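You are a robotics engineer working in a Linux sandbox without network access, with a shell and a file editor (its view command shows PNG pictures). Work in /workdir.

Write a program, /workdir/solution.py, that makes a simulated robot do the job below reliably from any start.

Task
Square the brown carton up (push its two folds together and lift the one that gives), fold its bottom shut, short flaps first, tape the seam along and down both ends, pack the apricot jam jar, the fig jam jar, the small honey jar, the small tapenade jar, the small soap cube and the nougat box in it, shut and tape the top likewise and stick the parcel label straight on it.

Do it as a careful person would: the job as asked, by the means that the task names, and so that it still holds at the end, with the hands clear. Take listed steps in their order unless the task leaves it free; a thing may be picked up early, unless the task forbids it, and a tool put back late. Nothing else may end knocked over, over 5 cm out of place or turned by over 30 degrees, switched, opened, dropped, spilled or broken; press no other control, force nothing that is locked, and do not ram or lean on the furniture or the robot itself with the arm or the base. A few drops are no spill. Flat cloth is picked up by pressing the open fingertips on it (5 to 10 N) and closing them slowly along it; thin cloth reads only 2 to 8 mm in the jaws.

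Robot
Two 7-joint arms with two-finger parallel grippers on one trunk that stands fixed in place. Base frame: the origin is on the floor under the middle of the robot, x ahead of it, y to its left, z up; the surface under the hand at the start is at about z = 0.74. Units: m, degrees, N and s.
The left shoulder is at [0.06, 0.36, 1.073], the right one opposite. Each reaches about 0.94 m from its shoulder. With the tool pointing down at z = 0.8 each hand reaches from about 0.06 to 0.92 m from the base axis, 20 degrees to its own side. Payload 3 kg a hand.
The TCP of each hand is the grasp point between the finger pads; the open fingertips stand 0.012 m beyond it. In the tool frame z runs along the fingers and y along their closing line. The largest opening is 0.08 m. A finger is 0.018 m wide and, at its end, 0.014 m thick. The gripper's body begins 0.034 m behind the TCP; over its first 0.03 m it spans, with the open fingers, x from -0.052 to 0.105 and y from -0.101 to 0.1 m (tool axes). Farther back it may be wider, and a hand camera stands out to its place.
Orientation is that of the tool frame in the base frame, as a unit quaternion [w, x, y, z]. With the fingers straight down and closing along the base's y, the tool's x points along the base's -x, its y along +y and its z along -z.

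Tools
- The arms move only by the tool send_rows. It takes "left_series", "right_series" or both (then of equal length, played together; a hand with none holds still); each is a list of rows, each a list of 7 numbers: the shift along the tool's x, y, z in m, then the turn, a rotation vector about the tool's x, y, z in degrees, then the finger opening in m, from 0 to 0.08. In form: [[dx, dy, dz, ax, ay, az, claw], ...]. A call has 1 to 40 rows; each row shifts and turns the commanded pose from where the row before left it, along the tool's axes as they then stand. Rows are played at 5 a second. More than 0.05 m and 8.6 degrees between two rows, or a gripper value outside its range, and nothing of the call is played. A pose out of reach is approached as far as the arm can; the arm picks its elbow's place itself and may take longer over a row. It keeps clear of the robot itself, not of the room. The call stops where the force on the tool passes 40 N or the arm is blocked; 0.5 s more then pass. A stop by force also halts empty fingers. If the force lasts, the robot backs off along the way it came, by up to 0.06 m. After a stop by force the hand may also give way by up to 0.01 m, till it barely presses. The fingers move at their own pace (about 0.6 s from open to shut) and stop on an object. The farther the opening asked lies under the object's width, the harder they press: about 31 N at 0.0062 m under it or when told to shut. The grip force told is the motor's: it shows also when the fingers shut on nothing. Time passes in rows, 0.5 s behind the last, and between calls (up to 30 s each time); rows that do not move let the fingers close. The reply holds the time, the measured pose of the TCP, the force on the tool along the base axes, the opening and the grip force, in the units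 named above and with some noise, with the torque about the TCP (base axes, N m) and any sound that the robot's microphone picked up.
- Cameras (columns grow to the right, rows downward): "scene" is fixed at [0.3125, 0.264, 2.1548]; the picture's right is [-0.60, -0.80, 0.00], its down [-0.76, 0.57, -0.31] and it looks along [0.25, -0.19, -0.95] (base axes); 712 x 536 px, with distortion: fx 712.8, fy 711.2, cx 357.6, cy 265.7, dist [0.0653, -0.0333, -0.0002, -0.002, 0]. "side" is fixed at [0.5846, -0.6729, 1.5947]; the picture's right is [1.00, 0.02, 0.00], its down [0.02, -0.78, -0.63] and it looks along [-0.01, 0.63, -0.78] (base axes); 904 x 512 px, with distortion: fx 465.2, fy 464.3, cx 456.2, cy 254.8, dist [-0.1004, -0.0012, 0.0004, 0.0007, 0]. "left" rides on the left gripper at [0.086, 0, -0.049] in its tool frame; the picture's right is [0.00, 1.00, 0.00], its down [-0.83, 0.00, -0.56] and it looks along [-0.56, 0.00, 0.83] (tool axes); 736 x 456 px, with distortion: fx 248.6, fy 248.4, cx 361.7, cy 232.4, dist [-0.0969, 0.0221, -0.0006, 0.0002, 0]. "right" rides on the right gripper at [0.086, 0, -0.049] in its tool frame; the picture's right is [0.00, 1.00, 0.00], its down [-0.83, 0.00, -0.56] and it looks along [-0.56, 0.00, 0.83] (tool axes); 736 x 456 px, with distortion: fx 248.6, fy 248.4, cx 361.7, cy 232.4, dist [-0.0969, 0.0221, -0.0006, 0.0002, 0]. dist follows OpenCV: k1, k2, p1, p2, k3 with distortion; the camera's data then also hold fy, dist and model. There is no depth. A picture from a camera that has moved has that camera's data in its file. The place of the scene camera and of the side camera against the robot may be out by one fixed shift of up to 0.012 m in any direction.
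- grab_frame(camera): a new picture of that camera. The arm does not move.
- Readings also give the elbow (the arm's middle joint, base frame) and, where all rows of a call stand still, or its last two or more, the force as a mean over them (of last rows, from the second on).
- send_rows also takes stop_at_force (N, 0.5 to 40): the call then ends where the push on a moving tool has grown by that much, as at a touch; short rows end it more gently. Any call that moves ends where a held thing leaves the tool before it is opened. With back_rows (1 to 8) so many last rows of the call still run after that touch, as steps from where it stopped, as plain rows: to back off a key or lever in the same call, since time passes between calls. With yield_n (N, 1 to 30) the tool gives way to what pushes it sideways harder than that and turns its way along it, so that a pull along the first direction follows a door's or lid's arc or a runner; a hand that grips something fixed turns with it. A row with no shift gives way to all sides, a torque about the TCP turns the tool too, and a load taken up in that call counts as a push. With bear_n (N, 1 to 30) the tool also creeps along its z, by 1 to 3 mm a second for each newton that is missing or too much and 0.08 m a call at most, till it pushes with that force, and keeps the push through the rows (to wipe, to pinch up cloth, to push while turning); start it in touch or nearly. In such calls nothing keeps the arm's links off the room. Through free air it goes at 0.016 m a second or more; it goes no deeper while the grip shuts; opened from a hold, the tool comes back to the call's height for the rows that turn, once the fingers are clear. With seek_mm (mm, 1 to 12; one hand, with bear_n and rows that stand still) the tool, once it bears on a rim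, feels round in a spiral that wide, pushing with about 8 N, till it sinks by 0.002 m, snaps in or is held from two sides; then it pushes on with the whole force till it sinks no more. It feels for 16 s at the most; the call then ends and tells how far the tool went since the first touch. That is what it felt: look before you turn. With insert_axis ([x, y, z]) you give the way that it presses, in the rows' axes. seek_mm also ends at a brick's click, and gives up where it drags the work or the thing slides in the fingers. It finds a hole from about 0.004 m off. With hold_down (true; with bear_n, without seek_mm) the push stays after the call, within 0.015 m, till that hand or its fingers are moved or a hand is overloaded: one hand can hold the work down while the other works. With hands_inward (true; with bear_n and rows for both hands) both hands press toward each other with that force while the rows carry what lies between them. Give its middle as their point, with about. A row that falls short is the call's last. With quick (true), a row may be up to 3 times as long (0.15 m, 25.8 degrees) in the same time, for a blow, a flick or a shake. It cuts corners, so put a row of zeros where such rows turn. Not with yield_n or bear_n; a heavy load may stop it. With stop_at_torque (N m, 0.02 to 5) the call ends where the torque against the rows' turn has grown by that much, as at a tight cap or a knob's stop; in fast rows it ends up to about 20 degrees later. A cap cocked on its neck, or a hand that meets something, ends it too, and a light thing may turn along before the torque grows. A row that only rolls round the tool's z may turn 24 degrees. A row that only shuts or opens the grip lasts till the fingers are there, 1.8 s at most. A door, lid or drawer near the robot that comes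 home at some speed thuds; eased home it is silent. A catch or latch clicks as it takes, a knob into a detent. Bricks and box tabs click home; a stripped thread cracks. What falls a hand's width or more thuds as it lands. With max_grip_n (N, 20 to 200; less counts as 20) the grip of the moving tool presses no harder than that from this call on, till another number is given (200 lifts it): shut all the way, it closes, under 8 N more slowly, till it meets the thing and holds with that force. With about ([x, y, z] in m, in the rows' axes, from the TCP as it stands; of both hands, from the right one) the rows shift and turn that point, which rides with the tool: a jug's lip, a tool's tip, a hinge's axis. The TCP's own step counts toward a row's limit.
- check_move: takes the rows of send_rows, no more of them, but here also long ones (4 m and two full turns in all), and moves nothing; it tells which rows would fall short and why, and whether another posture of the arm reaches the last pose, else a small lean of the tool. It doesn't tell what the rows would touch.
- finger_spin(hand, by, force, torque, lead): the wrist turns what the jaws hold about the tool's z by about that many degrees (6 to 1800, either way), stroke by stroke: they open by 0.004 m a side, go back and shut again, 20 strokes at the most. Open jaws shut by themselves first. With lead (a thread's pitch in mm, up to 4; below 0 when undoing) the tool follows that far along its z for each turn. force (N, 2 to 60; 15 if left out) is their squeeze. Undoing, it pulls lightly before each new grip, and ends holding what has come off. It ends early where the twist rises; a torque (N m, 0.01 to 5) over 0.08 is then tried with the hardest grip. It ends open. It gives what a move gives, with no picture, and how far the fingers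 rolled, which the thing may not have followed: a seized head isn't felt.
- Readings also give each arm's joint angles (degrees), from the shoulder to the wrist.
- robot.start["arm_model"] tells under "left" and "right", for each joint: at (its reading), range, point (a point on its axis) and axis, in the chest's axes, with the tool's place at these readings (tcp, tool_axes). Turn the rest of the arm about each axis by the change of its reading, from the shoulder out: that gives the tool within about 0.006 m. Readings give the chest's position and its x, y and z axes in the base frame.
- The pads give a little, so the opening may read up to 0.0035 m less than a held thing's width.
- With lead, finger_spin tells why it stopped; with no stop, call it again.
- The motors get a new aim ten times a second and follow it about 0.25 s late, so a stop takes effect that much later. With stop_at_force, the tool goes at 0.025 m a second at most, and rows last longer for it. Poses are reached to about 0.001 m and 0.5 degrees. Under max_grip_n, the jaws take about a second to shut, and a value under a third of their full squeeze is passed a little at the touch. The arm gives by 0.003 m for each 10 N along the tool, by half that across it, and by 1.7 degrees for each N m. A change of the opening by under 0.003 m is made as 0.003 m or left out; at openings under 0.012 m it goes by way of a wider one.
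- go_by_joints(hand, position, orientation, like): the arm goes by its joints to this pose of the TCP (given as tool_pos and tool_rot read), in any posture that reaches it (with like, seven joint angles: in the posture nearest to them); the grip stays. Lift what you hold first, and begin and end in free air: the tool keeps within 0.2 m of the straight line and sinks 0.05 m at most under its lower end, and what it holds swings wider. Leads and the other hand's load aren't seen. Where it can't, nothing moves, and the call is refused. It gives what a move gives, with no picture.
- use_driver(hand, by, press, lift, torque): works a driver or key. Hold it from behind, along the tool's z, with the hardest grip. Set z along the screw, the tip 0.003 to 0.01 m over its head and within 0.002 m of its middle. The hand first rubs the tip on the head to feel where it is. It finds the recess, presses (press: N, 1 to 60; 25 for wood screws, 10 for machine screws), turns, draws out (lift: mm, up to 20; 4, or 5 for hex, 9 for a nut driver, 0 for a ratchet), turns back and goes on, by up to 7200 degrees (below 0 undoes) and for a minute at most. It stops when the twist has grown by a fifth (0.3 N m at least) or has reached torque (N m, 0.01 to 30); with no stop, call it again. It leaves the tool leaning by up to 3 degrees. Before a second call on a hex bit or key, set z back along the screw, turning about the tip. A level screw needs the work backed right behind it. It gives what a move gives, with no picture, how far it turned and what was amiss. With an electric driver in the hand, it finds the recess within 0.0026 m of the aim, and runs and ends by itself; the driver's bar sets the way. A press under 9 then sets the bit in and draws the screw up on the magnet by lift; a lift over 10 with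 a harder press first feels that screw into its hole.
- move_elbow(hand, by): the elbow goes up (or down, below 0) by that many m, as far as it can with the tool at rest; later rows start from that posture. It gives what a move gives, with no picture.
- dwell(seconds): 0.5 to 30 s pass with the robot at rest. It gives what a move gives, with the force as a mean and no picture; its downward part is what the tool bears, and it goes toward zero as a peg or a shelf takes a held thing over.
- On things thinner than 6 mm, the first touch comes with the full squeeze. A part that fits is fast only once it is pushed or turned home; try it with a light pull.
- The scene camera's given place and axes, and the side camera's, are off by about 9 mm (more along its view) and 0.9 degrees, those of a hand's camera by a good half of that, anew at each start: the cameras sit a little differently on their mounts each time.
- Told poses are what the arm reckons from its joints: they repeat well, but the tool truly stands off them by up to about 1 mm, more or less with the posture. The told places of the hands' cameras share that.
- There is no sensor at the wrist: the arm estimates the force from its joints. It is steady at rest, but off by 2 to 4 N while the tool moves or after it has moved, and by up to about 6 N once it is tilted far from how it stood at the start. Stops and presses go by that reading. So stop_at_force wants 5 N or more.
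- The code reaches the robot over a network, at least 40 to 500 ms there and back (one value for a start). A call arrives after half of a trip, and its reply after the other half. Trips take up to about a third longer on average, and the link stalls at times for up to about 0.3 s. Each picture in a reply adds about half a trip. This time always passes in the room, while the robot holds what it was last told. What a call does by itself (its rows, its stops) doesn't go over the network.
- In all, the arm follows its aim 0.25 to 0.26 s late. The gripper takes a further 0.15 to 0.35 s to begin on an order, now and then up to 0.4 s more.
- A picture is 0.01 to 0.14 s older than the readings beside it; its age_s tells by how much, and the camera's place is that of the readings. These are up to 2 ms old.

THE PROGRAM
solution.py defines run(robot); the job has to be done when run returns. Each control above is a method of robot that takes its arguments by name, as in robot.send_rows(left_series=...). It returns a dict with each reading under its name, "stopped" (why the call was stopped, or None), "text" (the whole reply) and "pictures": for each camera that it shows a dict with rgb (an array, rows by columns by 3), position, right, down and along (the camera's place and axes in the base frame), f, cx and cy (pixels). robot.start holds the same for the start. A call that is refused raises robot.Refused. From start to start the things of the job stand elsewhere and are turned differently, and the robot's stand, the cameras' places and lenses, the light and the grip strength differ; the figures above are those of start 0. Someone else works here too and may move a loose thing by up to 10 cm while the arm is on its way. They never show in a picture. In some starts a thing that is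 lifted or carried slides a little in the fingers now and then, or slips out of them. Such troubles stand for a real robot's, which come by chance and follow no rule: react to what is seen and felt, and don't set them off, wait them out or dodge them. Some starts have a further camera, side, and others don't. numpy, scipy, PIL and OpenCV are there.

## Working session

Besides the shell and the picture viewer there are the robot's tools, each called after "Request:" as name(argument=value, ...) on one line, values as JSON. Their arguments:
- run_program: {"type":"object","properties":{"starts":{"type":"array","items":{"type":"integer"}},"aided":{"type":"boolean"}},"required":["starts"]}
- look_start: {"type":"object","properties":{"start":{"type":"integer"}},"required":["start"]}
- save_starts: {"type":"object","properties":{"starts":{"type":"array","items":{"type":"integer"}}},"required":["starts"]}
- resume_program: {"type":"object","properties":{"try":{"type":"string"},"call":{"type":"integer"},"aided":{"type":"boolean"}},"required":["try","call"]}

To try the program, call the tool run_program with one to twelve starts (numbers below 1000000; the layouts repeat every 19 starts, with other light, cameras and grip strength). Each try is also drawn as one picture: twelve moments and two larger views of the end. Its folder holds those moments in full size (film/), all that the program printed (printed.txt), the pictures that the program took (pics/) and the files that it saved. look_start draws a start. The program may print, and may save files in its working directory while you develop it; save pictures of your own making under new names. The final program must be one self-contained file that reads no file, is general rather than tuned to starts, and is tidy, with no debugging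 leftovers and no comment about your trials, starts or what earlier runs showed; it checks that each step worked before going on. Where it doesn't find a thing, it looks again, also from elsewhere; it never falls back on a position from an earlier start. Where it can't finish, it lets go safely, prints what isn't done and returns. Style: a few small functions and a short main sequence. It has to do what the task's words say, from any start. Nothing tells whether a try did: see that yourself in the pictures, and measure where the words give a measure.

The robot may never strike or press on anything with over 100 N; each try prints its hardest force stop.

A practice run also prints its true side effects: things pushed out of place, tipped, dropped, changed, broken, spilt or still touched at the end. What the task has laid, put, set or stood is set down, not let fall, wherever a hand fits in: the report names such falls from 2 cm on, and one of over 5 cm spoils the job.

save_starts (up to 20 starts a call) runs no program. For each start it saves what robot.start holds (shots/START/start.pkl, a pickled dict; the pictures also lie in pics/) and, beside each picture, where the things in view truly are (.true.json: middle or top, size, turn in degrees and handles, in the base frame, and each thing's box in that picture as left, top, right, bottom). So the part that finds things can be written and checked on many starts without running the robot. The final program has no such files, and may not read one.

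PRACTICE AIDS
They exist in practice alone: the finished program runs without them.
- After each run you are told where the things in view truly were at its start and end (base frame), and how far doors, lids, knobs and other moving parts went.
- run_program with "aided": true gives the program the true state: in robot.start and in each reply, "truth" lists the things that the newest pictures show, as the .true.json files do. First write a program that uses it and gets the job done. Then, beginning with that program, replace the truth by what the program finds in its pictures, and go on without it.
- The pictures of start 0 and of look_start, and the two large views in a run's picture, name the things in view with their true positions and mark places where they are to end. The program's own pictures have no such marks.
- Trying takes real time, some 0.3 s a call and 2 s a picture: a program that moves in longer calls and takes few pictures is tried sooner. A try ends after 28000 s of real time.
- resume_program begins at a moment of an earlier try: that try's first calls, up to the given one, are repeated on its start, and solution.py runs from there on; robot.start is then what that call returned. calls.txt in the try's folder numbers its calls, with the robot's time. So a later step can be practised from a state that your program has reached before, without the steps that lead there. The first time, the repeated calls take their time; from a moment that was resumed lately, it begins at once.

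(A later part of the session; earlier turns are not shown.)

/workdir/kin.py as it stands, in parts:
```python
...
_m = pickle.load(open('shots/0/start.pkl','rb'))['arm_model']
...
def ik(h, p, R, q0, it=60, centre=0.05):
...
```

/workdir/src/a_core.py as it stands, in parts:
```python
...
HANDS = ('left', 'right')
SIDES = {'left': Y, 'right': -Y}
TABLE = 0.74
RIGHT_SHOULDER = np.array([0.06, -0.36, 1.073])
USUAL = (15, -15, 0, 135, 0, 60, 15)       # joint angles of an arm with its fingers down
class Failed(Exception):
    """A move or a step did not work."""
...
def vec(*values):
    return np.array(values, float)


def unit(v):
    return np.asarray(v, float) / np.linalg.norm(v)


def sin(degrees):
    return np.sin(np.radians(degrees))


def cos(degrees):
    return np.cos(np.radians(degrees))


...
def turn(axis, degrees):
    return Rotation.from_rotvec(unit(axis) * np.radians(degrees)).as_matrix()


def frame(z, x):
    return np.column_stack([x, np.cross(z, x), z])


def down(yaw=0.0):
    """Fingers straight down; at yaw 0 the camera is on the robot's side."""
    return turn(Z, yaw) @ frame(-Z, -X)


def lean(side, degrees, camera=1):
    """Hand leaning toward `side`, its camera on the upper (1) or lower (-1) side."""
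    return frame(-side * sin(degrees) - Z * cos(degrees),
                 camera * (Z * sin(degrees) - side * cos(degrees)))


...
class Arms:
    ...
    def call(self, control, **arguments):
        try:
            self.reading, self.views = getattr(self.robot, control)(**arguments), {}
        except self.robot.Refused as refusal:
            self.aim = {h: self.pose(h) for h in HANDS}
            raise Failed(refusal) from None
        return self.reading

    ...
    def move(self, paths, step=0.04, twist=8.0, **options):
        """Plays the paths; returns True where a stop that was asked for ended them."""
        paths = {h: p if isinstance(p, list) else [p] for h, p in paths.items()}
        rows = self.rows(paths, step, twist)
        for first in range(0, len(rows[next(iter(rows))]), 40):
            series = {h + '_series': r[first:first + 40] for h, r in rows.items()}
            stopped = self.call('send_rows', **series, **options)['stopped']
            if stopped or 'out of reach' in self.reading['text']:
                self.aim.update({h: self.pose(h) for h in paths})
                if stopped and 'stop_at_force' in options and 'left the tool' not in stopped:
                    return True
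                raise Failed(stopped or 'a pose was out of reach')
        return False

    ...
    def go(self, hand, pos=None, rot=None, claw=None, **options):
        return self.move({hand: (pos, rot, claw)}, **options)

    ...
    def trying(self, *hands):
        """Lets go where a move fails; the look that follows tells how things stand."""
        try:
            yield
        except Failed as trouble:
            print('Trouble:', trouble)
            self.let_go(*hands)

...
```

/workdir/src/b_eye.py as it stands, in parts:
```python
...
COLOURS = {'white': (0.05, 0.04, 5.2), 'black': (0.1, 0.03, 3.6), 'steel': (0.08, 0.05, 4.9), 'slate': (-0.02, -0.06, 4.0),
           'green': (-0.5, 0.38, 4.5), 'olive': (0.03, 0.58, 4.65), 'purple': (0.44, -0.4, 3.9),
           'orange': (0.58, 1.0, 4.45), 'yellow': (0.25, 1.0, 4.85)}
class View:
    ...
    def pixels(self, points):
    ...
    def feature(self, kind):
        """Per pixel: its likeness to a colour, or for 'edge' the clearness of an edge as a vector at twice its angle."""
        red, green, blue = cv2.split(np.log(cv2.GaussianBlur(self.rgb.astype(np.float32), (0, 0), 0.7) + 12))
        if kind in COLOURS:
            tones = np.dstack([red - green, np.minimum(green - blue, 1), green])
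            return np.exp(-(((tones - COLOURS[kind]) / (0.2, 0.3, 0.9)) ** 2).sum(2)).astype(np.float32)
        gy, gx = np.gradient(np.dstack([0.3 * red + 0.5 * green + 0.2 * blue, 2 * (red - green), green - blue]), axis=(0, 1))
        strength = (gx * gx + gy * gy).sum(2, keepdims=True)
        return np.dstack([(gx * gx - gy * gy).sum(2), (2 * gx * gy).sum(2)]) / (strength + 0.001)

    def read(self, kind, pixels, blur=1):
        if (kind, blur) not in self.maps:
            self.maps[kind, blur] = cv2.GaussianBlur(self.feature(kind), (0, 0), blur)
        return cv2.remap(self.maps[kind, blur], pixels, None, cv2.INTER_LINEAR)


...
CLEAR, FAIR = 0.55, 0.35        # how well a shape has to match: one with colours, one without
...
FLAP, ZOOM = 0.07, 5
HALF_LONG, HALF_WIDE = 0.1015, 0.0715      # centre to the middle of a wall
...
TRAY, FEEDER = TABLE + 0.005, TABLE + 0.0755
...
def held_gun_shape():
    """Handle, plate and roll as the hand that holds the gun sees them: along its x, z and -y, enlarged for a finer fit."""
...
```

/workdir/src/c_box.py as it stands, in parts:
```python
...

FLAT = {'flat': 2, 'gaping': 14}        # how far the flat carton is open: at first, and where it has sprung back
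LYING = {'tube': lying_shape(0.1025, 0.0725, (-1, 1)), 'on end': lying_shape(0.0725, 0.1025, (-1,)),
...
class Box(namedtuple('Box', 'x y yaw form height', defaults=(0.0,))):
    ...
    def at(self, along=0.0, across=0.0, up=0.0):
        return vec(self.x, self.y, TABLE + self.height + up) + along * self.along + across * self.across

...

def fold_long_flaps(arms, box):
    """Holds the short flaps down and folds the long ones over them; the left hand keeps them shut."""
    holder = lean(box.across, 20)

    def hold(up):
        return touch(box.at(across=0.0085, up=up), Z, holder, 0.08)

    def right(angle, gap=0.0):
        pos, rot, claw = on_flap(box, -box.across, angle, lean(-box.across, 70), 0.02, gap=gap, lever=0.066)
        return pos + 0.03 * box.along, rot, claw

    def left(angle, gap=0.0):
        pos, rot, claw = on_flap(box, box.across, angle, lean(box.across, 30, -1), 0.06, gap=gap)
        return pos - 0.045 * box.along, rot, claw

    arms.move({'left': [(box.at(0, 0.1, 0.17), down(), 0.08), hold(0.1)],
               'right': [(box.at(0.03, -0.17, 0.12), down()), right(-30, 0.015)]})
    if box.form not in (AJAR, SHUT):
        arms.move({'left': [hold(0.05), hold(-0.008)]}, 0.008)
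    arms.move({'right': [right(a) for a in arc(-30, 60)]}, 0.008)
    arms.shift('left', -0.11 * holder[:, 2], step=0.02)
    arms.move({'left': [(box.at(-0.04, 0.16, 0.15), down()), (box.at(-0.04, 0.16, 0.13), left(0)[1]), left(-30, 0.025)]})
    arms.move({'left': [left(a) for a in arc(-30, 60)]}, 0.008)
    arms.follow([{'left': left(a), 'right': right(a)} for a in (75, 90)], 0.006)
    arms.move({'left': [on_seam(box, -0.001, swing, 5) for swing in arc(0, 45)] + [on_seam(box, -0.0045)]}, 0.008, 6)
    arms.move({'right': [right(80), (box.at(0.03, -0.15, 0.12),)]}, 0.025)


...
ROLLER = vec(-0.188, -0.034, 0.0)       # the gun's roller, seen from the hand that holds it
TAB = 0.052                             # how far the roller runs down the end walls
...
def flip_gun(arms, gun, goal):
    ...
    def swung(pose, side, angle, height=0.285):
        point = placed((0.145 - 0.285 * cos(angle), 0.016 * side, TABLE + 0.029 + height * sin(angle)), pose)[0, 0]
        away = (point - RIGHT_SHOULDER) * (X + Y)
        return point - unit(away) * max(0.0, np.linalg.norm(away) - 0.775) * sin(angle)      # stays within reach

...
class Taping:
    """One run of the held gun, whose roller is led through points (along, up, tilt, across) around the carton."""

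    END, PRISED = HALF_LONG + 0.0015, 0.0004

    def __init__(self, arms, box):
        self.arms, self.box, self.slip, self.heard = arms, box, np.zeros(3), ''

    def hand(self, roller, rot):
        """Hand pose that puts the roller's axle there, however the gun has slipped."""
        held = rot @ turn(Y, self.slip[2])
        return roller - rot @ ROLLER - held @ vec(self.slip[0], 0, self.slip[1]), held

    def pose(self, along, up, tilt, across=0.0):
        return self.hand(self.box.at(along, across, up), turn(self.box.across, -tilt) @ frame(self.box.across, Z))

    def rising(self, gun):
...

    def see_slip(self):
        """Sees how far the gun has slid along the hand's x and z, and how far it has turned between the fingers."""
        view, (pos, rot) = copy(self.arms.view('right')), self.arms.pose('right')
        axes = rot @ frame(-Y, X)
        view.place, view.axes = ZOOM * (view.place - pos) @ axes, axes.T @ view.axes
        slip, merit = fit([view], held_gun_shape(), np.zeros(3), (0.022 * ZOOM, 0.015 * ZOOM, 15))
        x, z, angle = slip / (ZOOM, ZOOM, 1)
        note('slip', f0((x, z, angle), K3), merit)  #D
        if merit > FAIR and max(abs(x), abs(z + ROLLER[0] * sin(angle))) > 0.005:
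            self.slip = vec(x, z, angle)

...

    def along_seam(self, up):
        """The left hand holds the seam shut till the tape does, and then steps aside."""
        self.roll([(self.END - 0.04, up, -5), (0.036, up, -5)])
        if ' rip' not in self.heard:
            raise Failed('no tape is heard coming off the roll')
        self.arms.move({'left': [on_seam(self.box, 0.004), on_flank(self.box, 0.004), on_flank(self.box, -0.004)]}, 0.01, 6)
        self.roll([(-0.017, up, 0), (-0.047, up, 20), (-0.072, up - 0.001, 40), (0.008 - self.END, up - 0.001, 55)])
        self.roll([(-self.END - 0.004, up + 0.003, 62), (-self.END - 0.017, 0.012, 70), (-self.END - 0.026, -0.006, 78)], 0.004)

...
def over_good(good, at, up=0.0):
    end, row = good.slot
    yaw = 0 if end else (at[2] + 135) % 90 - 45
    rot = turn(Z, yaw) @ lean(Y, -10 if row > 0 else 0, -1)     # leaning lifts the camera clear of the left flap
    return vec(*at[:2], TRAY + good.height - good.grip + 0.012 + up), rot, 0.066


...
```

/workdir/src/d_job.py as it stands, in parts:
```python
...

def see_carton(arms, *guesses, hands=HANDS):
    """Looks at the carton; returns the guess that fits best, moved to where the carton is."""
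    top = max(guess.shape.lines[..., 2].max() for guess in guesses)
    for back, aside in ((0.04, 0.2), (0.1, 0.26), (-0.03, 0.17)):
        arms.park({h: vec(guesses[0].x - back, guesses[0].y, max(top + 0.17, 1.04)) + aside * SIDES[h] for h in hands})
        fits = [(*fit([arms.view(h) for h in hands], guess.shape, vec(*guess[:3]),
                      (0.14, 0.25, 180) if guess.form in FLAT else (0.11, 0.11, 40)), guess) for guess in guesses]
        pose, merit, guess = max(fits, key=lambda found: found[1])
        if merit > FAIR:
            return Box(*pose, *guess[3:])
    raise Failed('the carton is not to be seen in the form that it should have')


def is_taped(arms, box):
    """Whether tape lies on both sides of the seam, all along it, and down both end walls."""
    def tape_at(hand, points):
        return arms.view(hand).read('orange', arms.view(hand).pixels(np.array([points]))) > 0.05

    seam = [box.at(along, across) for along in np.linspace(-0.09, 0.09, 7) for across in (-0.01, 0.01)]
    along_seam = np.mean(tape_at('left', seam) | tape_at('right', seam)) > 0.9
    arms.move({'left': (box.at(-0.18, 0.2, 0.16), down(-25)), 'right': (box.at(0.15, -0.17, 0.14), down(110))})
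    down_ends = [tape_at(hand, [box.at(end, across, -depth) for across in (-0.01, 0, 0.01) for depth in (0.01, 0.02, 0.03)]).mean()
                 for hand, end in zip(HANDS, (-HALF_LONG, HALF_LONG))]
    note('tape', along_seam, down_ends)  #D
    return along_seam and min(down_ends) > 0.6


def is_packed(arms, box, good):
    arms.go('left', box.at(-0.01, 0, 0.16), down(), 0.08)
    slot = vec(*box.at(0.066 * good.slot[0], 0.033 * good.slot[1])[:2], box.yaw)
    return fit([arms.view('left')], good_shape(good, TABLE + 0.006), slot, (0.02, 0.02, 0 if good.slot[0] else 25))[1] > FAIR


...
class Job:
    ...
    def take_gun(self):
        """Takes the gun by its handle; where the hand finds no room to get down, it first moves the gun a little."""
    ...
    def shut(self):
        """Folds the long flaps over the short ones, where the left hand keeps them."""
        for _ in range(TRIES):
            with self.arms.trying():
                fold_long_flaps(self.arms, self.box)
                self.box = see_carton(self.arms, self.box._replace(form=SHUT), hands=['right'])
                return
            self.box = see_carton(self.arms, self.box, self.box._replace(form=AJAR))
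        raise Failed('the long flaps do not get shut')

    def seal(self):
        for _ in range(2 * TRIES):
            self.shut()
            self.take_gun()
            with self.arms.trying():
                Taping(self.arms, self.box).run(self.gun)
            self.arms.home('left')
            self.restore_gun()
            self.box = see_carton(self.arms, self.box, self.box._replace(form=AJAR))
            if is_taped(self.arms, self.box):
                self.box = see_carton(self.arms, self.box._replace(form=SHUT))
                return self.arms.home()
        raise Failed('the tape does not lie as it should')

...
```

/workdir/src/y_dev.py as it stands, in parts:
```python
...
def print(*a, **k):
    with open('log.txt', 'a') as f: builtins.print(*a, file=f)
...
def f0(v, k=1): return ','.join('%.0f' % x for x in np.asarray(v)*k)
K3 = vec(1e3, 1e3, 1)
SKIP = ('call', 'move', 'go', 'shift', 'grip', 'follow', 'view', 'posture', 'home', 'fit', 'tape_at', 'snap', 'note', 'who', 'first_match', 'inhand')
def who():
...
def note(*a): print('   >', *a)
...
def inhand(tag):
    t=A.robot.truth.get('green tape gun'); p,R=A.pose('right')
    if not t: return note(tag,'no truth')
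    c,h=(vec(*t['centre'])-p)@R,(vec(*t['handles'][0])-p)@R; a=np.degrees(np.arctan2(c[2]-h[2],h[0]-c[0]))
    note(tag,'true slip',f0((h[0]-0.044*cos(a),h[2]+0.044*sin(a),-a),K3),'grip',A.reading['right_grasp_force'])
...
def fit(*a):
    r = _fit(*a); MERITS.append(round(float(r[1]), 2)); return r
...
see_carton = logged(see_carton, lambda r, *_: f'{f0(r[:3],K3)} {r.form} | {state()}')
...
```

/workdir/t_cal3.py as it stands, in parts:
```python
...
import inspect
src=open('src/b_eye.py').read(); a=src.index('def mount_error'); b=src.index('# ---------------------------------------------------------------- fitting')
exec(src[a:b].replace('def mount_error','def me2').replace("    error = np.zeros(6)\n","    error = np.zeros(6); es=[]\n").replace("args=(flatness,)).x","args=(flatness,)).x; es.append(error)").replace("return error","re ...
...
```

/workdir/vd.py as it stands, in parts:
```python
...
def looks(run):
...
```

```bash
cd /workdir && for s in 58 59 61 62 63 64 65 66 67 44; do echo "-- $s"; grep -a "fold_long_flaps" $(find runs/064_start$s -name log.txt) | head -9 | tail -3 | sed -e 's/[LR][BT]:90 //g;s/fold_long_flaps//' | cut -c1-150; grep -a -m1 "along_seam" $(find runs/064_start$s -name log.txt) | sed -e 's/[LR][BT]:90 //g' | cut -c1-150; done
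```

```text
-- 58
#104  |l 560,12,926 e 0,-2,4 F 3,2,7 |r 630,-70,920 e 1,1,1 F -2,-1,7 | th 89 BB:88 FB:84 in 603,-24,900 y178
#105  |l 565,-18,922 e 0,-1,5 F 5,0,8 | th 90 BB:90 FB:90 in 600,-26,900 y178
#106  |r 624,-177,1026 e 0,1,-1 F -2,-1,-1 | th 90 BB:90 FB:90 in 600,-26,900 y178
#128 along_seam |l 582,34,922 e 0,-1,4 F 0,1,9 | th 90 BB:90 FB:90 in 599,-26,900 y178
-- 59
#93  |l 558,30,925 e -1,-1,3 F -2,-1,6 |r 628,-52,920 e -0,2,1 F -1,0,6 | th 89 BB:88 FB:86 in 613,-6,900 y177
#94  |l 563,-1,922 e -0,-2,5 F 1,0,6 | th 89 BB:90 FB:90 in 611,-9,900 y177
#95  |r 622,-159,1025 e 0,1,-2 F -1,1,-2 | th 89 BB:90 FB:90 in 611,-9,900 y177
#117 along_seam |l 592,52,922 e 0,-0,4 F -1,-1,10 | th 89 BB:90 FB:90 in 611,-9,900 y177
-- 61
#88  |l 562,19,924 e -1,-1,3 F -2,1,4 |r 634,-64,920 e 1,1,1 F -2,-4,-2 | th 89 BB:89 FB:86 in 617,-17,900 y177
#89  |l 567,-12,922 e -0,-1,5 F 1,-1,7 | th 89 BB:90 FB:90 in 616,-19,900 y177
#90  |r 627,-171,1025 e -0,0,-2 F -2,-3,-8 | th 89 BB:90 FB:90 in 616,-19,900 y177
#112 along_seam |l 599,41,922 e 0,0,4 F -2,-0,7 | th 89 BB:90 FB:90 in 615,-20,900 y177 NOTE ['rip']
-- 62
#92  |l 558,25,925 e -0,-1,4 F 0,-0,8 |r 627,-59,921 e 0,1,2 F 3,-5,7 | th 88 BB:87 FB:84 LB:89 in 613,-15,900 y176
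#93  |l 562,-6,922 e -0,-1,5 F 0,0,8 | th 89 BB:90 FB:90 in 611,-17,900 y176
#94  |r 618,-166,1026 e -0,0,-1 F 1,-2,-0 | th 89 BB:90 FB:90 in 611,-17,900 y176
#116 along_seam |l 594,44,922 e -1,-1,4 F -4,-0,11 | th 89 BB:90 FB:90 in 610,-18,900 y176
-- 63
#95  |l 558,-39,924 e 0,-2,3 F -2,-0,3 |r 627,-121,921 e -1,1,2 F -1,2,9 | th 89 BB:88 FB:86 in 603,-74,900 y178
#96  |l 563,-70,922 e 0,-1,5 F -1,2,4 | th 90 BB:90 FB:90 in 600,-77,900 y178
#97  |r 621,-229,1025 e -1,0,-1 F -1,4,3 | th 90 BB:90 FB:90 in 600,-77,900 y178
#121 along_seam |l 581,-18,922 e -0,-1,4 F -3,0,6 | th 90 BB:90 FB:90 in 599,-77,900 y178 NOTE ['rip']
-- 64
#102  |l 559,23,924 e 0,-0,3 F 5,-1,5 |r 629,-60,920 e -0,2,1 F -2,3,5 | th 89 BB:88 FB:86 in 600,-12,900 y178
#103  |l 563,-8,922 e -1,-1,5 F 3,1,8 | th 90 BB:90 FB:90 in 597,-14,900 y178
#104  |r 623,-167,1025 e -1,1,-1 F -1,2,-2 | th 90 BB:90 FB:90 in 597,-14,900 y178
#210 along_seam |l 563,44,922 e -0,-1,4 F 3,2,10 | th 90 BB:90 FB:90 in 584,-14,900 y-179
-- 65
#93  |l 557,26,925 e 0,-1,3 F -0,1,6 |r 627,-55,921 e 0,3,2 F 2,-1,8 | th 88 BB:88 FB:85 in 601,-11,900 y178
#94  |l 562,-5,922 e 0,-1,5 F 0,0,6 | th 89 BB:90 FB:90 in 599,-13,900 y178
#95  |r 621,-163,1026 e 1,1,-1 F 3,-0,2 | th 89 BB:90 FB:90 in 599,-13,900 y178
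#123 along_seam |l 581,48,922 e -0,-0,4 F 2,0,6 | th 89 BB:90 FB:90 in 598,-13,900 y178
-- 66
#93  |l 559,25,924 e 0,-1,3 F -2,2,8 |r 629,-56,920 e 0,2,1 F -0,2,5 | th 88 BB:88 FB:85 in 615,-12,900 y176
#94  |l 564,-6,921 e 0,-1,4 F 1,1,8 | th 89 BB:90 FB:90 in 613,-15,900 y177
#95  |r 622,-165,1025 e 0,1,-2 F 0,3,-1 | th 89 BB:90 FB:90 in 612,-15,900 y177
#118 along_seam |l 596,44,922 e 0,-1,4 F -2,1,4 | th 90 BB:89 FB:89 in 533,-12,900 y176
-- 67
#93  |l 560,28,925 e 0,-1,4 F -3,-0,7 |r 630,-54,921 e 0,2,2 F 0,-0,5 | th 89 BB:87 FB:84 LB:89 in 605,-8,900 y178
#94  |l 564,-4,921 e 0,-1,5 F 2,1,7 | th 90 BB:90 FB:90 in 603,-10,900 y178
#95  |r 624,-162,1026 e -0,1,-1 F 1,1,1 | th 90 BB:90 FB:90 in 602,-11,900 y178
#120 along_seam |l 585,49,921 e -0,-0,4 F -2,-0,7 | th 90 BB:90 FB:90 in 602,-11,900 y178
-- 44
#95  |l 561,-38,924 e 0,-1,3 F 0,1,5 |r 631,-122,922 e 1,1,3 F -1,-4,7 | th 89 BB:86 FB:86 in 616,-76,900 y176
#96  |l 566,-70,921 e 1,-1,5 F 4,2,9 | th 90 BB:90 FB:90 in 614,-78,900 y176
#97  |r 622,-229,1026 e -0,1,-1 F -0,-2,0 | th 90 BB:90 FB:90 in 613,-78,900 y176
#118 along_seam |l 598,-17,921 e 1,-0,4 F 1,0,8 | th 90 BB:90 FB:90 in 612,-79,900 y176
```

```bash
cd /workdir && sed -n '/^#95 /,/^#102 /p' $(find runs/064_start66 -name log.txt) | grep -a '^#' | sed -e 's/[LR][BT]:90 //g' | cut -c1-400; python - <<'E'
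import json
for l in open('runs/064_start66/looks.jsonl'):
    d=json.loads(l)
    if 94<d['call']<110: print(d['call'],d['tag'],[round(x*1000,1) for x in d['pose'][0][:3]])
E
grep -a -h "grip_gun.*STOP" runs/06[2-4]_*/log.txt | cut -c1-60 | head -20
```

```text
#95 fold_long_flaps |r 622,-165,1025 e 0,1,-2 F 0,3,-1 | th 89 BB:90 FB:90 in 612,-15,900 y177
#96 park |r 562,-212,1074 e 1,2,-0 F 1,-0,1 | th 89 BB:90 FB:90 in 612,-15,900 y177
#98 find |r 570,-308,979 e 1,1,-1 F 0,0,0 | th 89 BB:90 FB:90 in 612,-15,900 y177
#100 grip_gun |r 553,-325,968 e 1,1,-1 F 1,0,-0 | th 89 BB:90 FB:90 in 612,-15,900 y177
#101 grip_gun |r 553,-324,770 e 1,1,1 F 0,0,-0 | th 89 BB:88 FB:87 in 612,-15,900 y177 STOP stopped in row 40 (right hand): the force on the tool changed by as much as was asked; the
#102 grip_gun |r 553,-325,770 e 0,-0,0 F -2,1,1 w 22.0 | th 89 BB:88 FB:87 in 612,-15,900 y177
97 see_carton [563.8, -6.0, 921.2]
99 find [563.8, -6.0, 921.2]
105 see_slip [563.3, -6.8, 923.7]
#101 grip_gun |r 553,-324,770 e 1,1,1 F 0,0,-0 | th 89 BB:88
#143 grip_gun |r 568,-328,783 e -0,-1,14 F 1,-0,0 |  in 157,
```

```bash
cd /workdir && cat t_tab.py; cat kin.py; cat pk.py; cat B; python - <<'E'
import json,glob,numpy as np
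d=[]
for f in sorted(glob.glob('runs/0[56]*/looks.jsonl')):
    seen={}
    for l in open(f):
        t=json.loads(l)['truth']
        for k,v in t.items():
            if ('jar' in k or 'soap' in k or 'nougat' in k) and k not in seen and 'centre' in v: seen[k]=v['centre']
        if len(seen)==6: break
    if seen:
        m=max((np.hypot(c[0]-0.06,c[1]-0.36),k) for k,c in seen.items()); d.append((round(m[0],3),f.split('/')[1],m[1]))
print(sorted(set(d))[::-1][:10])
E
```

```text
from off import *
exec(open('src/c_box.py').read())
def tabcases(runs):
    for run in runs:
        L=looks(run)
        for i,d in enumerate(L):
            if d['tag']=='is_taped':
                t=[e['truth']['brown carton inside'] for e in L[max(0,i-3):i+2] if 'brown carton inside' in e['truth']][-1]
                box=Box(*t['top'][:2],(t['yaw']+90)%180-90,SHUT,ON_FLAPS if t['top'][2]>0.85 else ON_BOTTOM)
                yield run,d,View(loadpic(d['file']),vec(*d['err'])),box
if __name__=='__main__':
    ims=[]; seen=set()
    for run,d,v,box in tabcases([f'runs/064_start{s}' for s in (59,61,62,63,64,65,67,44)]):
        if (run,d['cam']) in seen: continue
        seen.add((run,d['cam'])); end=-HALF_LONG if d['cam']=='left' else HALF_LONG
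        P=np.array([[box.at(end,a,-z) for a in (-0.01,0,0.01) for z in (0.01,0.02,0.03)]]); px=v.pixels(P); c=px[0].mean(0).astype(int)
        Q=v.pixels(np.array([[box.at(end,a,-z) for a in (-0.05,0.05) for z in (0.01,0.02,0.03)]]))
        im=cv2.resize(v.rgb[c[1]-40:c[1]+40,c[0]-40:c[0]+40,::-1],None,fx=4,fy=4,interpolation=cv2.INTER_CUBIC)
        for p in np.vstack([px[0],Q[0]]): cv2.circle(im,tuple(int(x) for x in (p-c+40.5)*4),1,(255,0,0),-1)
        cv2.putText(im,run[-2:]+d['cam'],(5,18),0,0.6,(0,255,0),2); ims.append(im)
        lg=np.log(v.rgb.astype(np.float32)+12); ton=np.dstack([lg[...,0]-lg[...,1],lg[...,1]-lg[...,2],lg[...,1]])
        print(run[-2:],d['cam'],cv2.remap(ton,px,None,1)[0].reshape(3,3,3).mean(0).round(2).tolist(),'card',cv2.remap(ton,Q,None,1)[0].mean(0).round(2))
    cv2.imwrite('v/a.png',grid(ims,4))
import numpy as np, pickle
from base import *
_m = pickle.load(open('shots/0/start.pkl','rb'))['arm_model']
CH = V(0,0,1.073)
def _rod(a, t):
    K = np.array([[0,-a[2],a[1]],[a[2],0,-a[0]],[-a[1],a[0],0]]); return np.eye(3)+np.sin(t)*K+(1-np.cos(t))*K@K
def fk(h, q):
    m = _m[h]; R = np.eye(3); t = CH.copy(); ax=[]; pt=[]
    for i in range(7):
        a = unit(m['axis'][i]); p = np.array(m['point'][i]); ax.append(R@a); pt.append(R@p+t)
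        Ri = _rod(a, np.radians(q[i]-m['at'][i])); t = t + R@(p-Ri@p); R = R@Ri
    return R@np.array(m['tcp'])+t, R@np.array(m['tool_axes']).T, np.array(ax), np.array(pt)
def ik(h, p, R, q0, it=60, centre=0.05):
    lim = np.array(_m[h]['range']); q = np.array(q0, float); mid = lim.mean(1); half=(lim[:,1]-lim[:,0])/2
    for k in range(it):
        P, Q, ax, pt = fk(h, q)
        e = np.r_[p-P, 0.3*Rot.from_matrix(R@Q.T).as_rotvec()]
        J = np.vstack([np.cross(ax, P-pt).T, 0.3*ax.T])
        Ji = J.T@np.linalg.inv(J@J.T+1e-4*np.eye(6))
        s=(q-mid)/half
        dq = Ji@e + (np.eye(7)-Ji@J)@(-centre*(s**5*4+0.2*s))*(k<it-8)
        dq *= min(1, 0.3/np.abs(dq).max()); q = np.clip(q+np.degrees(dq), lim[:,0], lim[:,1])
    return q, np.linalg.norm(e)
def margin(h,q):
    lim = np.array(_m[h]['range']); return np.minimum(q-lim[:,0], lim[:,1]-q).min()
def postures(h,p,R,n=20):
    lim = np.array(_m[h]['range']); rng=np.random.default_rng(0); out=[]
    for i in range(n):
        q0=rng.uniform(lim[:,0],lim[:,1]); q0[:3]=rng.uniform(-50,50,3)
        q,e=ik(h,p,R,q0,150)
        if e<2e-3 and all(np.abs(q-o).max()>25 for o in out): out.append(q)
    for q in out: print(h, q.round(), 'margin %.0f'%margin(h,q), 'elbow', fk(h,q)[3][3].round(2))
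    return out
# pk.py run tag[,tag] [first last] -> files
import sys
from vd import looks
for a in sys.argv[1:]:
    r,tag,*sl=a.split(':'); L=[d['file'] for d in looks('runs/'+r) if d['tag'] in tag.split(',')]
    print(*(L[int(sl[0]):int(sl[1]) if sl[1] else None] if sl else L))
#!/bin/bash
# B: development build; B clean: final build
if [ "$1" = clean ]; then cat src/[a-d]*.py | grep -v '#D$' > solution.py; python chk.py solution.py u; else cat src/*.py e.py > solution.py; python chk.py; fi
[(np.float64(0.822), '064_start62', 'nougat box'), (np.float64(0.822), '063_start62', 'nougat box'), (np.float64(0.822), '062_start62', 'nougat box'), (np.float64(0.821), '064_start58', 'small tapenade jar'), (np.float64(0.821), '063_start58', 'small tapenade jar'), (np.float64(0.821), '062_start58', 'small tapenade jar'), (np.float64(0.821), '059_start39', 'small tapenade jar'), (np.float64(0.821), '058_start39', 'small tapenade jar'), (np.float64(0.796), '062_start68', 'small honey jar'), (np.float64(0.796), '061_start11', 'small honey jar')]
```

```bash
cd /workdir && cat > t_reach.py <<'E'
from kin import *
exec(open('src/a_core.py').read().split('# ---------------------------------------------------------------- motion')[0])
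print(_m['left']['range'], _m['right']['range'])
for z in (0.78,0.87,0.94):
  for lean_ in (0,5,10,15,20,25):
    best=0
    for d in np.arange(0.74,0.95,0.005):
        u=unit((0.8,-0.17,0)); p=vec(0.06,0.36,z)+d*u
        R=turn(np.cross(u,Z),lean_)@lean(Y,0,-1)
        q,e=ik('left',p,R,(-10,20,0,90,0,50,60),120)
        if e<1e-3: best=d; bq=q
    print(z,lean_,round(best,3),bq.round(), R[:,2].round(2))
for p,yaw,l in (((0.8,-0.15,0.96),150,0),((0.8,-0.15,0.98),150,15),((0.84,-0.12,0.98),170,20),((0.82,-0.02,1.0),180,25),((0.82,0.045,1.0),180,25),((0.80,-0.05,1.0),150,20)):
    q=np.array((15,-15,0,135,0,60,15.))
    for a in np.linspace(0,1,8):
        q,e=ik('right',vec(0.6,-0.2,1.05)*(1-a)+a*vec(*p),turn(Y,-l*a)@down(yaw*a),q,60)
    print(p,yaw,l,q.round(),round(e,4))
E
python t_reach.py
```

```text
Traceback (most recent call last):
  File "/workdir/t_reach.py", line 3, in <module>
    print(_m['left']['range'], _m['right']['range'])
          ^^
NameError: name '_m' is not defined
```

```bash
cd /workdir && sed -i 's/^from kin import \*/from kin import *\nfrom kin import _m/' t_reach.py && python t_reach.py
```

```text
(no output)
```

```bash
cd /workdir && cat t_reach.py | head -5; python t_reach.py 2>&1 | tail; head -20 base.py
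```

```text
from kin import *
from kin import _m
exec(open('src/a_core.py').read().split('# ---------------------------------------------------------------- motion')[0])
print(_m['left']['range'], _m['right']['range'])
for z in (0.78,0.87,0.94):
import numpy as np, cv2, json, pickle
from scipy.spatial.transform import Rotation as Rot
import builtins
def print(*a, **k):
    with open('log.txt', 'a') as f: builtins.print(*a, file=f)
np.set_printoptions(precision=4, suppress=True, linewidth=200)
X, Y, Z = np.eye(3)
CALL0 = 0
def unit(v):
    v = np.asarray(v, float); return v / np.linalg.norm(v)
def turn(axis, deg): return Rot.from_rotvec(unit(axis) * np.radians(deg)).as_matrix()
def frame(z, x):
    z = unit(z); x = unit(np.asarray(x, float) - np.dot(x, z) * z)
    return np.column_stack([x, np.cross(z, x), z])
def down(yaw=0): return turn(Z, yaw) @ np.diag([-1., 1, -1])
def quat(R):
    q = Rot.from_matrix(R).as_quat(); return [float(q[3]), float(q[0]), float(q[1]), float(q[2])]
def mat(q): return Rot.from_quat([q[1], q[2], q[3], q[0]]).as_matrix()
def V(*a): return np.array(a, float)
class Abort(Exception): pass
```

```bash
cd /workdir && tail -26 log.txt; rm log.txt
```

```text
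(0.8, -0.05, 1.0) 150 20 [  13.   43.   16.   73.  -25.   49. -113.] 0.0
[[-164.0, 164.0], [-99.0, 99.0], [-164.0, 164.0], [6.0, 174.0], [-164.0, 164.0], [-33.0, 179.0], [-209.0, 119.0]] [[-164.0, 164.0], [-99.0, 99.0], [-164.0, 164.0], [6.0, 174.0], [-164.0, 164.0], [-33.0, 179.0], [-209.0, 119.0]]
0.78 0 0.8 [ 11.  77.   4.  36.  -4.  67. -77.] [ 0.  0. -1.]
0.78 5 0.82 [ 12.  83.   1.  27.  -1.  65. -78.] [ 0.09 -0.02 -1.  ]
0.78 10 0.835 [ 12.  84.   1.  27.  -1.  59. -78.] [ 0.17 -0.04 -0.98]
0.78 15 0.845 [ 10.  78.   4.  38.  -5.  48. -77.] [ 0.25 -0.05 -0.97]
0.78 20 0.86 [ 11.  82.   3.  34.  -3.  44. -77.] [ 0.33 -0.07 -0.94]
0.78 25 0.87 [ 11.  82.   3.  36.  -4.  37. -77.] [ 0.41 -0.09 -0.91]
0.87 0 0.805 [ 10.  70.   6.  36.  -6.  74. -76.] [ 0.  0. -1.]
0.87 5 0.825 [ 11.  74.   4.  29.  -4.  71. -77.] [ 0.09 -0.02 -1.  ]
0.87 10 0.84 [ 10.  72.   6.  35.  -6.  63. -77.] [ 0.17 -0.04 -0.98]
0.87 15 0.855 [ 10.  72.   6.  36.  -6.  57. -76.] [ 0.25 -0.05 -0.97]
0.87 20 0.87 [ 10.  74.   5.  35.  -6.  51. -76.] [ 0.33 -0.07 -0.94]
0.87 25 0.885 [ 11.  79.   2.  27.  -2.  49. -78.] [ 0.41 -0.09 -0.91]
0.94 0 0.8 [  9.  63.   9.  38.  -8.  79. -76.] [ 0.  0. -1.]
0.94 5 0.82 [  9.  65.   8.  36.  -7.  74. -76.] [ 0.09 -0.02 -1.  ]
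0.94 10 0.84 [ 11.  70.   4.  28.  -4.  72. -77.] [ 0.17 -0.04 -0.98]
0.94 15 0.855 [ 10.  68.   7.  35.  -7.  63. -76.] [ 0.25 -0.05 -0.97]
0.94 20 0.87 [  9.  68.   7.  36.  -8.  56. -76.] [ 0.33 -0.07 -0.94]
0.94 25 0.885 [ 10.  70.   6.  34.  -7.  51. -76.] [ 0.41 -0.09 -0.91]
(0.8, -0.15, 0.96) 150 0 [   5.   50.   18.   61.  -14.   71. -128.] 0.0
(0.8, -0.15, 0.98) 150 15 [   2.   39.   19.   81.  -21.   48. -122.] 0.0
(0.84, -0.12, 0.98) 170 20 [   3.   48.   22.   69.  -29.   49. -138.] 0.0
(0.82, -0.02, 1.0) 180 25 [  12.   49.   21.   65.  -35.   49. -138.] 0.0
(0.82, 0.045, 1.0) 180 25 [  23.   59.   16.   46.  -31.   57. -139.] 0.0
(0.8, -0.05, 1.0) 150 20 [  13.   43.   16.   73.  -25.   49. -113.] 0.0
```

```bash
cd /workdir && cp -r src src_064 && python - <<'E'
import re
def sub(f,a,b):
    s=open(f).read(); assert s.count(a)==1,(f,a,s.count(a)); open(f,'w').write(s.replace(a,b))
A,C,D='src/a_core.py','src/c_box.py','src/d_job.py'
sub(A,"""            stopped = self.call('send_rows', **series, **options)['stopped']
            if stopped or""","""            idle = {h: self.pose(h) for h in HANDS if h not in paths}
            stopped = self.call('send_rows', **series, **options)['stopped']
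            if stopped:                 # an idle hand stops pressing, too
                self.aim.update(idle)
            if stopped or""")
sub(C,"""FLAT = {'flat': 2, 'gaping': 14} ""","""FLAT = {'flat': 2, 'gaping': 14, 'wide': 27} """)
sub(C,"""27}        # how""","""27}     # how""")
sub(C,"""    def pose(self, along, up, tilt, across=0.0):
        return self.hand(self.box.at(along, across, up), turn(self.box.across, -tilt) @ frame(self.box.across, Z))
""","""    def pose(self, along, up, tilt, across=0.0, twist=0.0):
        pos, rot = self.hand(self.box.at(along, across, up), turn(self.box.across, -tilt) @ frame(self.box.across, Z))
        return pos, turn(self.box.across, twist) @ rot
""")
sub(C,"""        self.arms, self.box, self.slip, self.heard = arms, box, np.zeros(3), ''
""","""        self.arms, self.box, self.slip, self.heard = arms, box, np.zeros(3), ''
        self.taken = self.see_gun()
""")
s=open(C).read(); a=s.index("    def see_slip(self):"); b=s.index("    def along_seam(self, up):")
s=s[:a]+'''    def see_gun(self):
        """Where the gun is seen along the hand's x and z, and how it is turned between the fingers."""
        view, (pos, rot) = copy(self.arms.view('right')), self.arms.pose('right')
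        axes = rot @ frame(-Y, X)
        view.place, view.axes = ZOOM * (view.place - pos) @ axes, axes.T @ view.axes
        pose, merit = fit([view], held_gun_shape(), np.zeros(3), (0.022 * ZOOM, 0.015 * ZOOM, 15))
        note('gun seen', f0(pose / (ZOOM, ZOOM, 1), K3 * 10), merit); inhand('')  #D
        return pose / (ZOOM, ZOOM, 1) if merit > FAIR else np.zeros(3)

    def roll(self, points, step=0.008, twist=4.0):
        """Returns how far the roller is held back (along, up) at the last point, some 0.45 mm a newton."""
        self.arms.move({'right': [self.pose(*p) for p in points]}, step, twist)
        self.heard += self.arms.reading['text'].partition('heard')[2]
        if self.arms.width('right') > 0.027 + 0.0005 * sum(points[-1][4:]):
            raise Failed('the tape gun is caught')
        (pos, rot), (aim, aim_rot) = self.arms.pose('right'), self.arms.aim['right']
        lag = pos - aim + (rot - aim_rot) @ ROLLER
        return vec(lag @ self.box.along, lag[2], 0)

    def press(self, point, way, give, free):
        """Moves the roller from `point` along `way`, and no farther, till the card holds it back by `give`."""
        width, gone, length = self.arms.width('right'), 0.0, np.linalg.norm(way)
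        while True:
            held = (self.roll([point + gone * unit(way)], 0.004) - free) @ unit(give)
            miss, prised = np.linalg.norm(give) - held, self.arms.width('right') > width + 0.0004
            if miss < 0.0004 or prised or gone >= length:
                note('press', f0((gone, held), 1e4), prised)  #D
                return point + gone * unit(way)
            gone = min(length, gone + max(0.8 * miss, 0.001))

    def up_far_wall(self):
        """A weak grip gives before the tape sticks; twisted against the handle, the fingers press harder."""
        self.roll([(self.END + 0.03, -TAB, -10, -0.125), (self.END + 0.028, -TAB, -10)], 0.02)
        self.slip = self.see_gun() - self.taken
        free = self.roll([(self.END + 0.022, -TAB, -10)])
        far = self.press(vec(self.END + 0.012, -TAB, -10), -0.013 * X, vec(0.0062, 0, 0), free)[0] - 0.001
        for twist in range(0, 16, 3):
            held = (self.roll([(far, -TAB, self.K * twist - 10, 0, twist)]) - free)[0]
            note('twist', twist, f0([held], 1e4))  #D
            if held > 0.006:
                break
        self.roll([(far, -0.008, 1.1 * self.K * twist - 10, 0, 1.1 * twist)])
        if twist:
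            self.roll([(far, -0.008, -10)])
            self.slip = self.see_gun() - self.taken
        self.roll([(far - 0.004 + 0.012 * cos(a), 0.016 * sin(a), -10) for a in (0, 30, 60, 90)], 0.004)
        return self.press(vec(far - 0.014, 0.014, -10), -0.013 * Y, vec(0, 0.0028, 0), free)[1]

'''+s[b:]
open(C,'w').write(s)
sub(C,"END, PRISED = HALF_LONG + 0.0015, 0.0004","END, K = HALF_LONG + 0.0015, 1")
sub(C,"""    return vec(*at[:2], TRAY + good.height - good.grip + 0.012 + up), rot, 0.066
""","""    away = vec(*at[:2], 0) - SHOULDERS['left'] * (X + Y)
    rot = turn(np.cross(away, Z), np.clip(285 * (np.linalg.norm(away) - 0.785), 0, 25)) @ rot      # and reaches farther
    return vec(*at[:2], TRAY + good.height - good.grip + 0.012 + up), rot, 0.066
""")
sub(A,"RIGHT_SHOULDER = np.array([0.06, -0.36, 1.073])","SHOULDERS = {hand: 0.06 * X + 0.36 * side + 1.073 * Z for hand, side in SIDES.items()}")
s=open(C).read().replace('RIGHT_SHOULDER',"SHOULDERS['right']"); open(C,'w').write(s)
sub(D,"def see_carton(arms, *guesses, hands=HANDS):","def see_carton(arms, *guesses, hands=HANDS, enough=FAIR):")
sub(D,"""        if merit > FAIR:
            return Box""","""        if merit > enough:
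            return Box""")
sub(D,"hands=['right'])","hands=['right'], enough=0.23)")
sub(D,"""            self.take_gun()
            with self.arms.trying():
""","""            pressing = self.arms.aim['left']
            self.take_gun()
            with self.arms.trying():
                self.arms.go('left', *pressing)
""")
s=open(D).read(); a=s.index("def is_taped"); b=s.index("def is_packed")
s=s[:a]+'''def is_taped(arms, box):
    """Whether tape lies on both sides of the seam, all along it, and down both end walls."""
    def tape_at(hand, places):
        view = arms.view(hand)
        points = np.array([[box.at(along, across, up) for across in (-0.01, 0.01, -0.05, 0.05)] for along, up in places])
        tone = view.read('tone', view.pixels(points))
        note(hand, f0((tone[:, :2] - tone[:, 2:].min(1, keepdims=True)).ravel(), 100))  #D
        return tone[:, :2] > tone[:, 2:].min(1, keepdims=True) + 0.18

    seam = [(along, 0) for along in np.linspace(-0.09, 0.09, 7)]
    parts = [tape_at('left', seam) | tape_at('right', seam)]
    arms.move({'left': (box.at(-0.18, 0.2, 0.16), down(-25)), 'right': (box.at(0.2, -0.12, 0.12), turn(Y, -15) @ down(130))})
    parts += [tape_at(hand, [(end, -depth) for depth in (0.015, 0.022, 0.03)]) for hand, end in zip(HANDS, (-HALF_LONG, HALF_LONG))]
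    return min(part.mean() for part in parts) > 0.8


'''+s[b:]
open(D,'w').write(s)
sub('src/b_eye.py','''        """Per pixel: its likeness to a colour, or for 'edge' the clearness of an edge as a vector at twice its angle."""''','''        """Per pixel: its likeness to a colour, its 'tone' toward yellow, or an 'edge' as a vector at twice its angle."""''')
sub('src/b_eye.py',"""        if kind in COLOURS:
""","""        if kind == 'tone':
            return green - blue
        if kind in COLOURS:
""")
E
cat > e.py <<'E'
STATE=None
CALL0=STATE['call'] if STATE else 0
LABS=[[0.62, -0.454], [0.74, -0.507], [0.714, -0.402], [0.689, -0.509], [0.67, -0.513], [0.733, -0.415], [0.653, -0.568], [0.714, -0.51], [0.689, -0.404], [0.612, -0.463], [0.637, -0.414], [0.674, -0.517], [0.636, -0.512], [0.64, -0.364], [0.715, -0.356], [0.6, -0.363], [0.598, -0.456], [0.664, -0.419], [0.659, -0.562]]
def layout():
    c=A.robot.all.get('parcel label',{'centre':LABS[0]})['centre']; return int(np.argmin([np.hypot(c[0]-l[0],c[1]-l[1]) for l in LABS]))
def experiment(job, steps):
    global open_tube
    k=layout()
    if k in (0,):
        first=open_tube
        def open_tube(a,x,y):
            global open_tube
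            open_tube=first; n=[0]; f=a.follow
            def follow(*args):
                n[0]+=1
                if n[0]==4: raise Failed('test of the half-open carton')
                f(*args)
            a.follow=follow
            try: first(a,x,y)
            finally: del a.follow
    Taping.K=0 if k in (4,8) else 1
    shut=job.shut; count=[0]
    def counted():
        count[0]+=1
        if count[0]>2: raise Failed('two attempts')
        if count[0]==2: Taping.K=1-Taping.K
        shut()
    job.shut=counted
    return steps[:4]
E
sed -i "s/'tape_at', 'snap'/'tape_at', 'snap'/" src/y_dev.py; ./B && python fake.py 2>&1 | tail -5
```

```text
UNDEFINED hand in top
UNDEFINED side in top
UNDEFINED form in top
UNDEFINED angle in top
Trouble: test of the half-open carton
FAILED two attempts
#231 let_go |r 790,-140,1155 e 0,0,-0 F 0,0,0 |  NOTE ['rip']
Stopped, as two attempts. Not done: shut and tape the bottom
402.99999999999966 51
```

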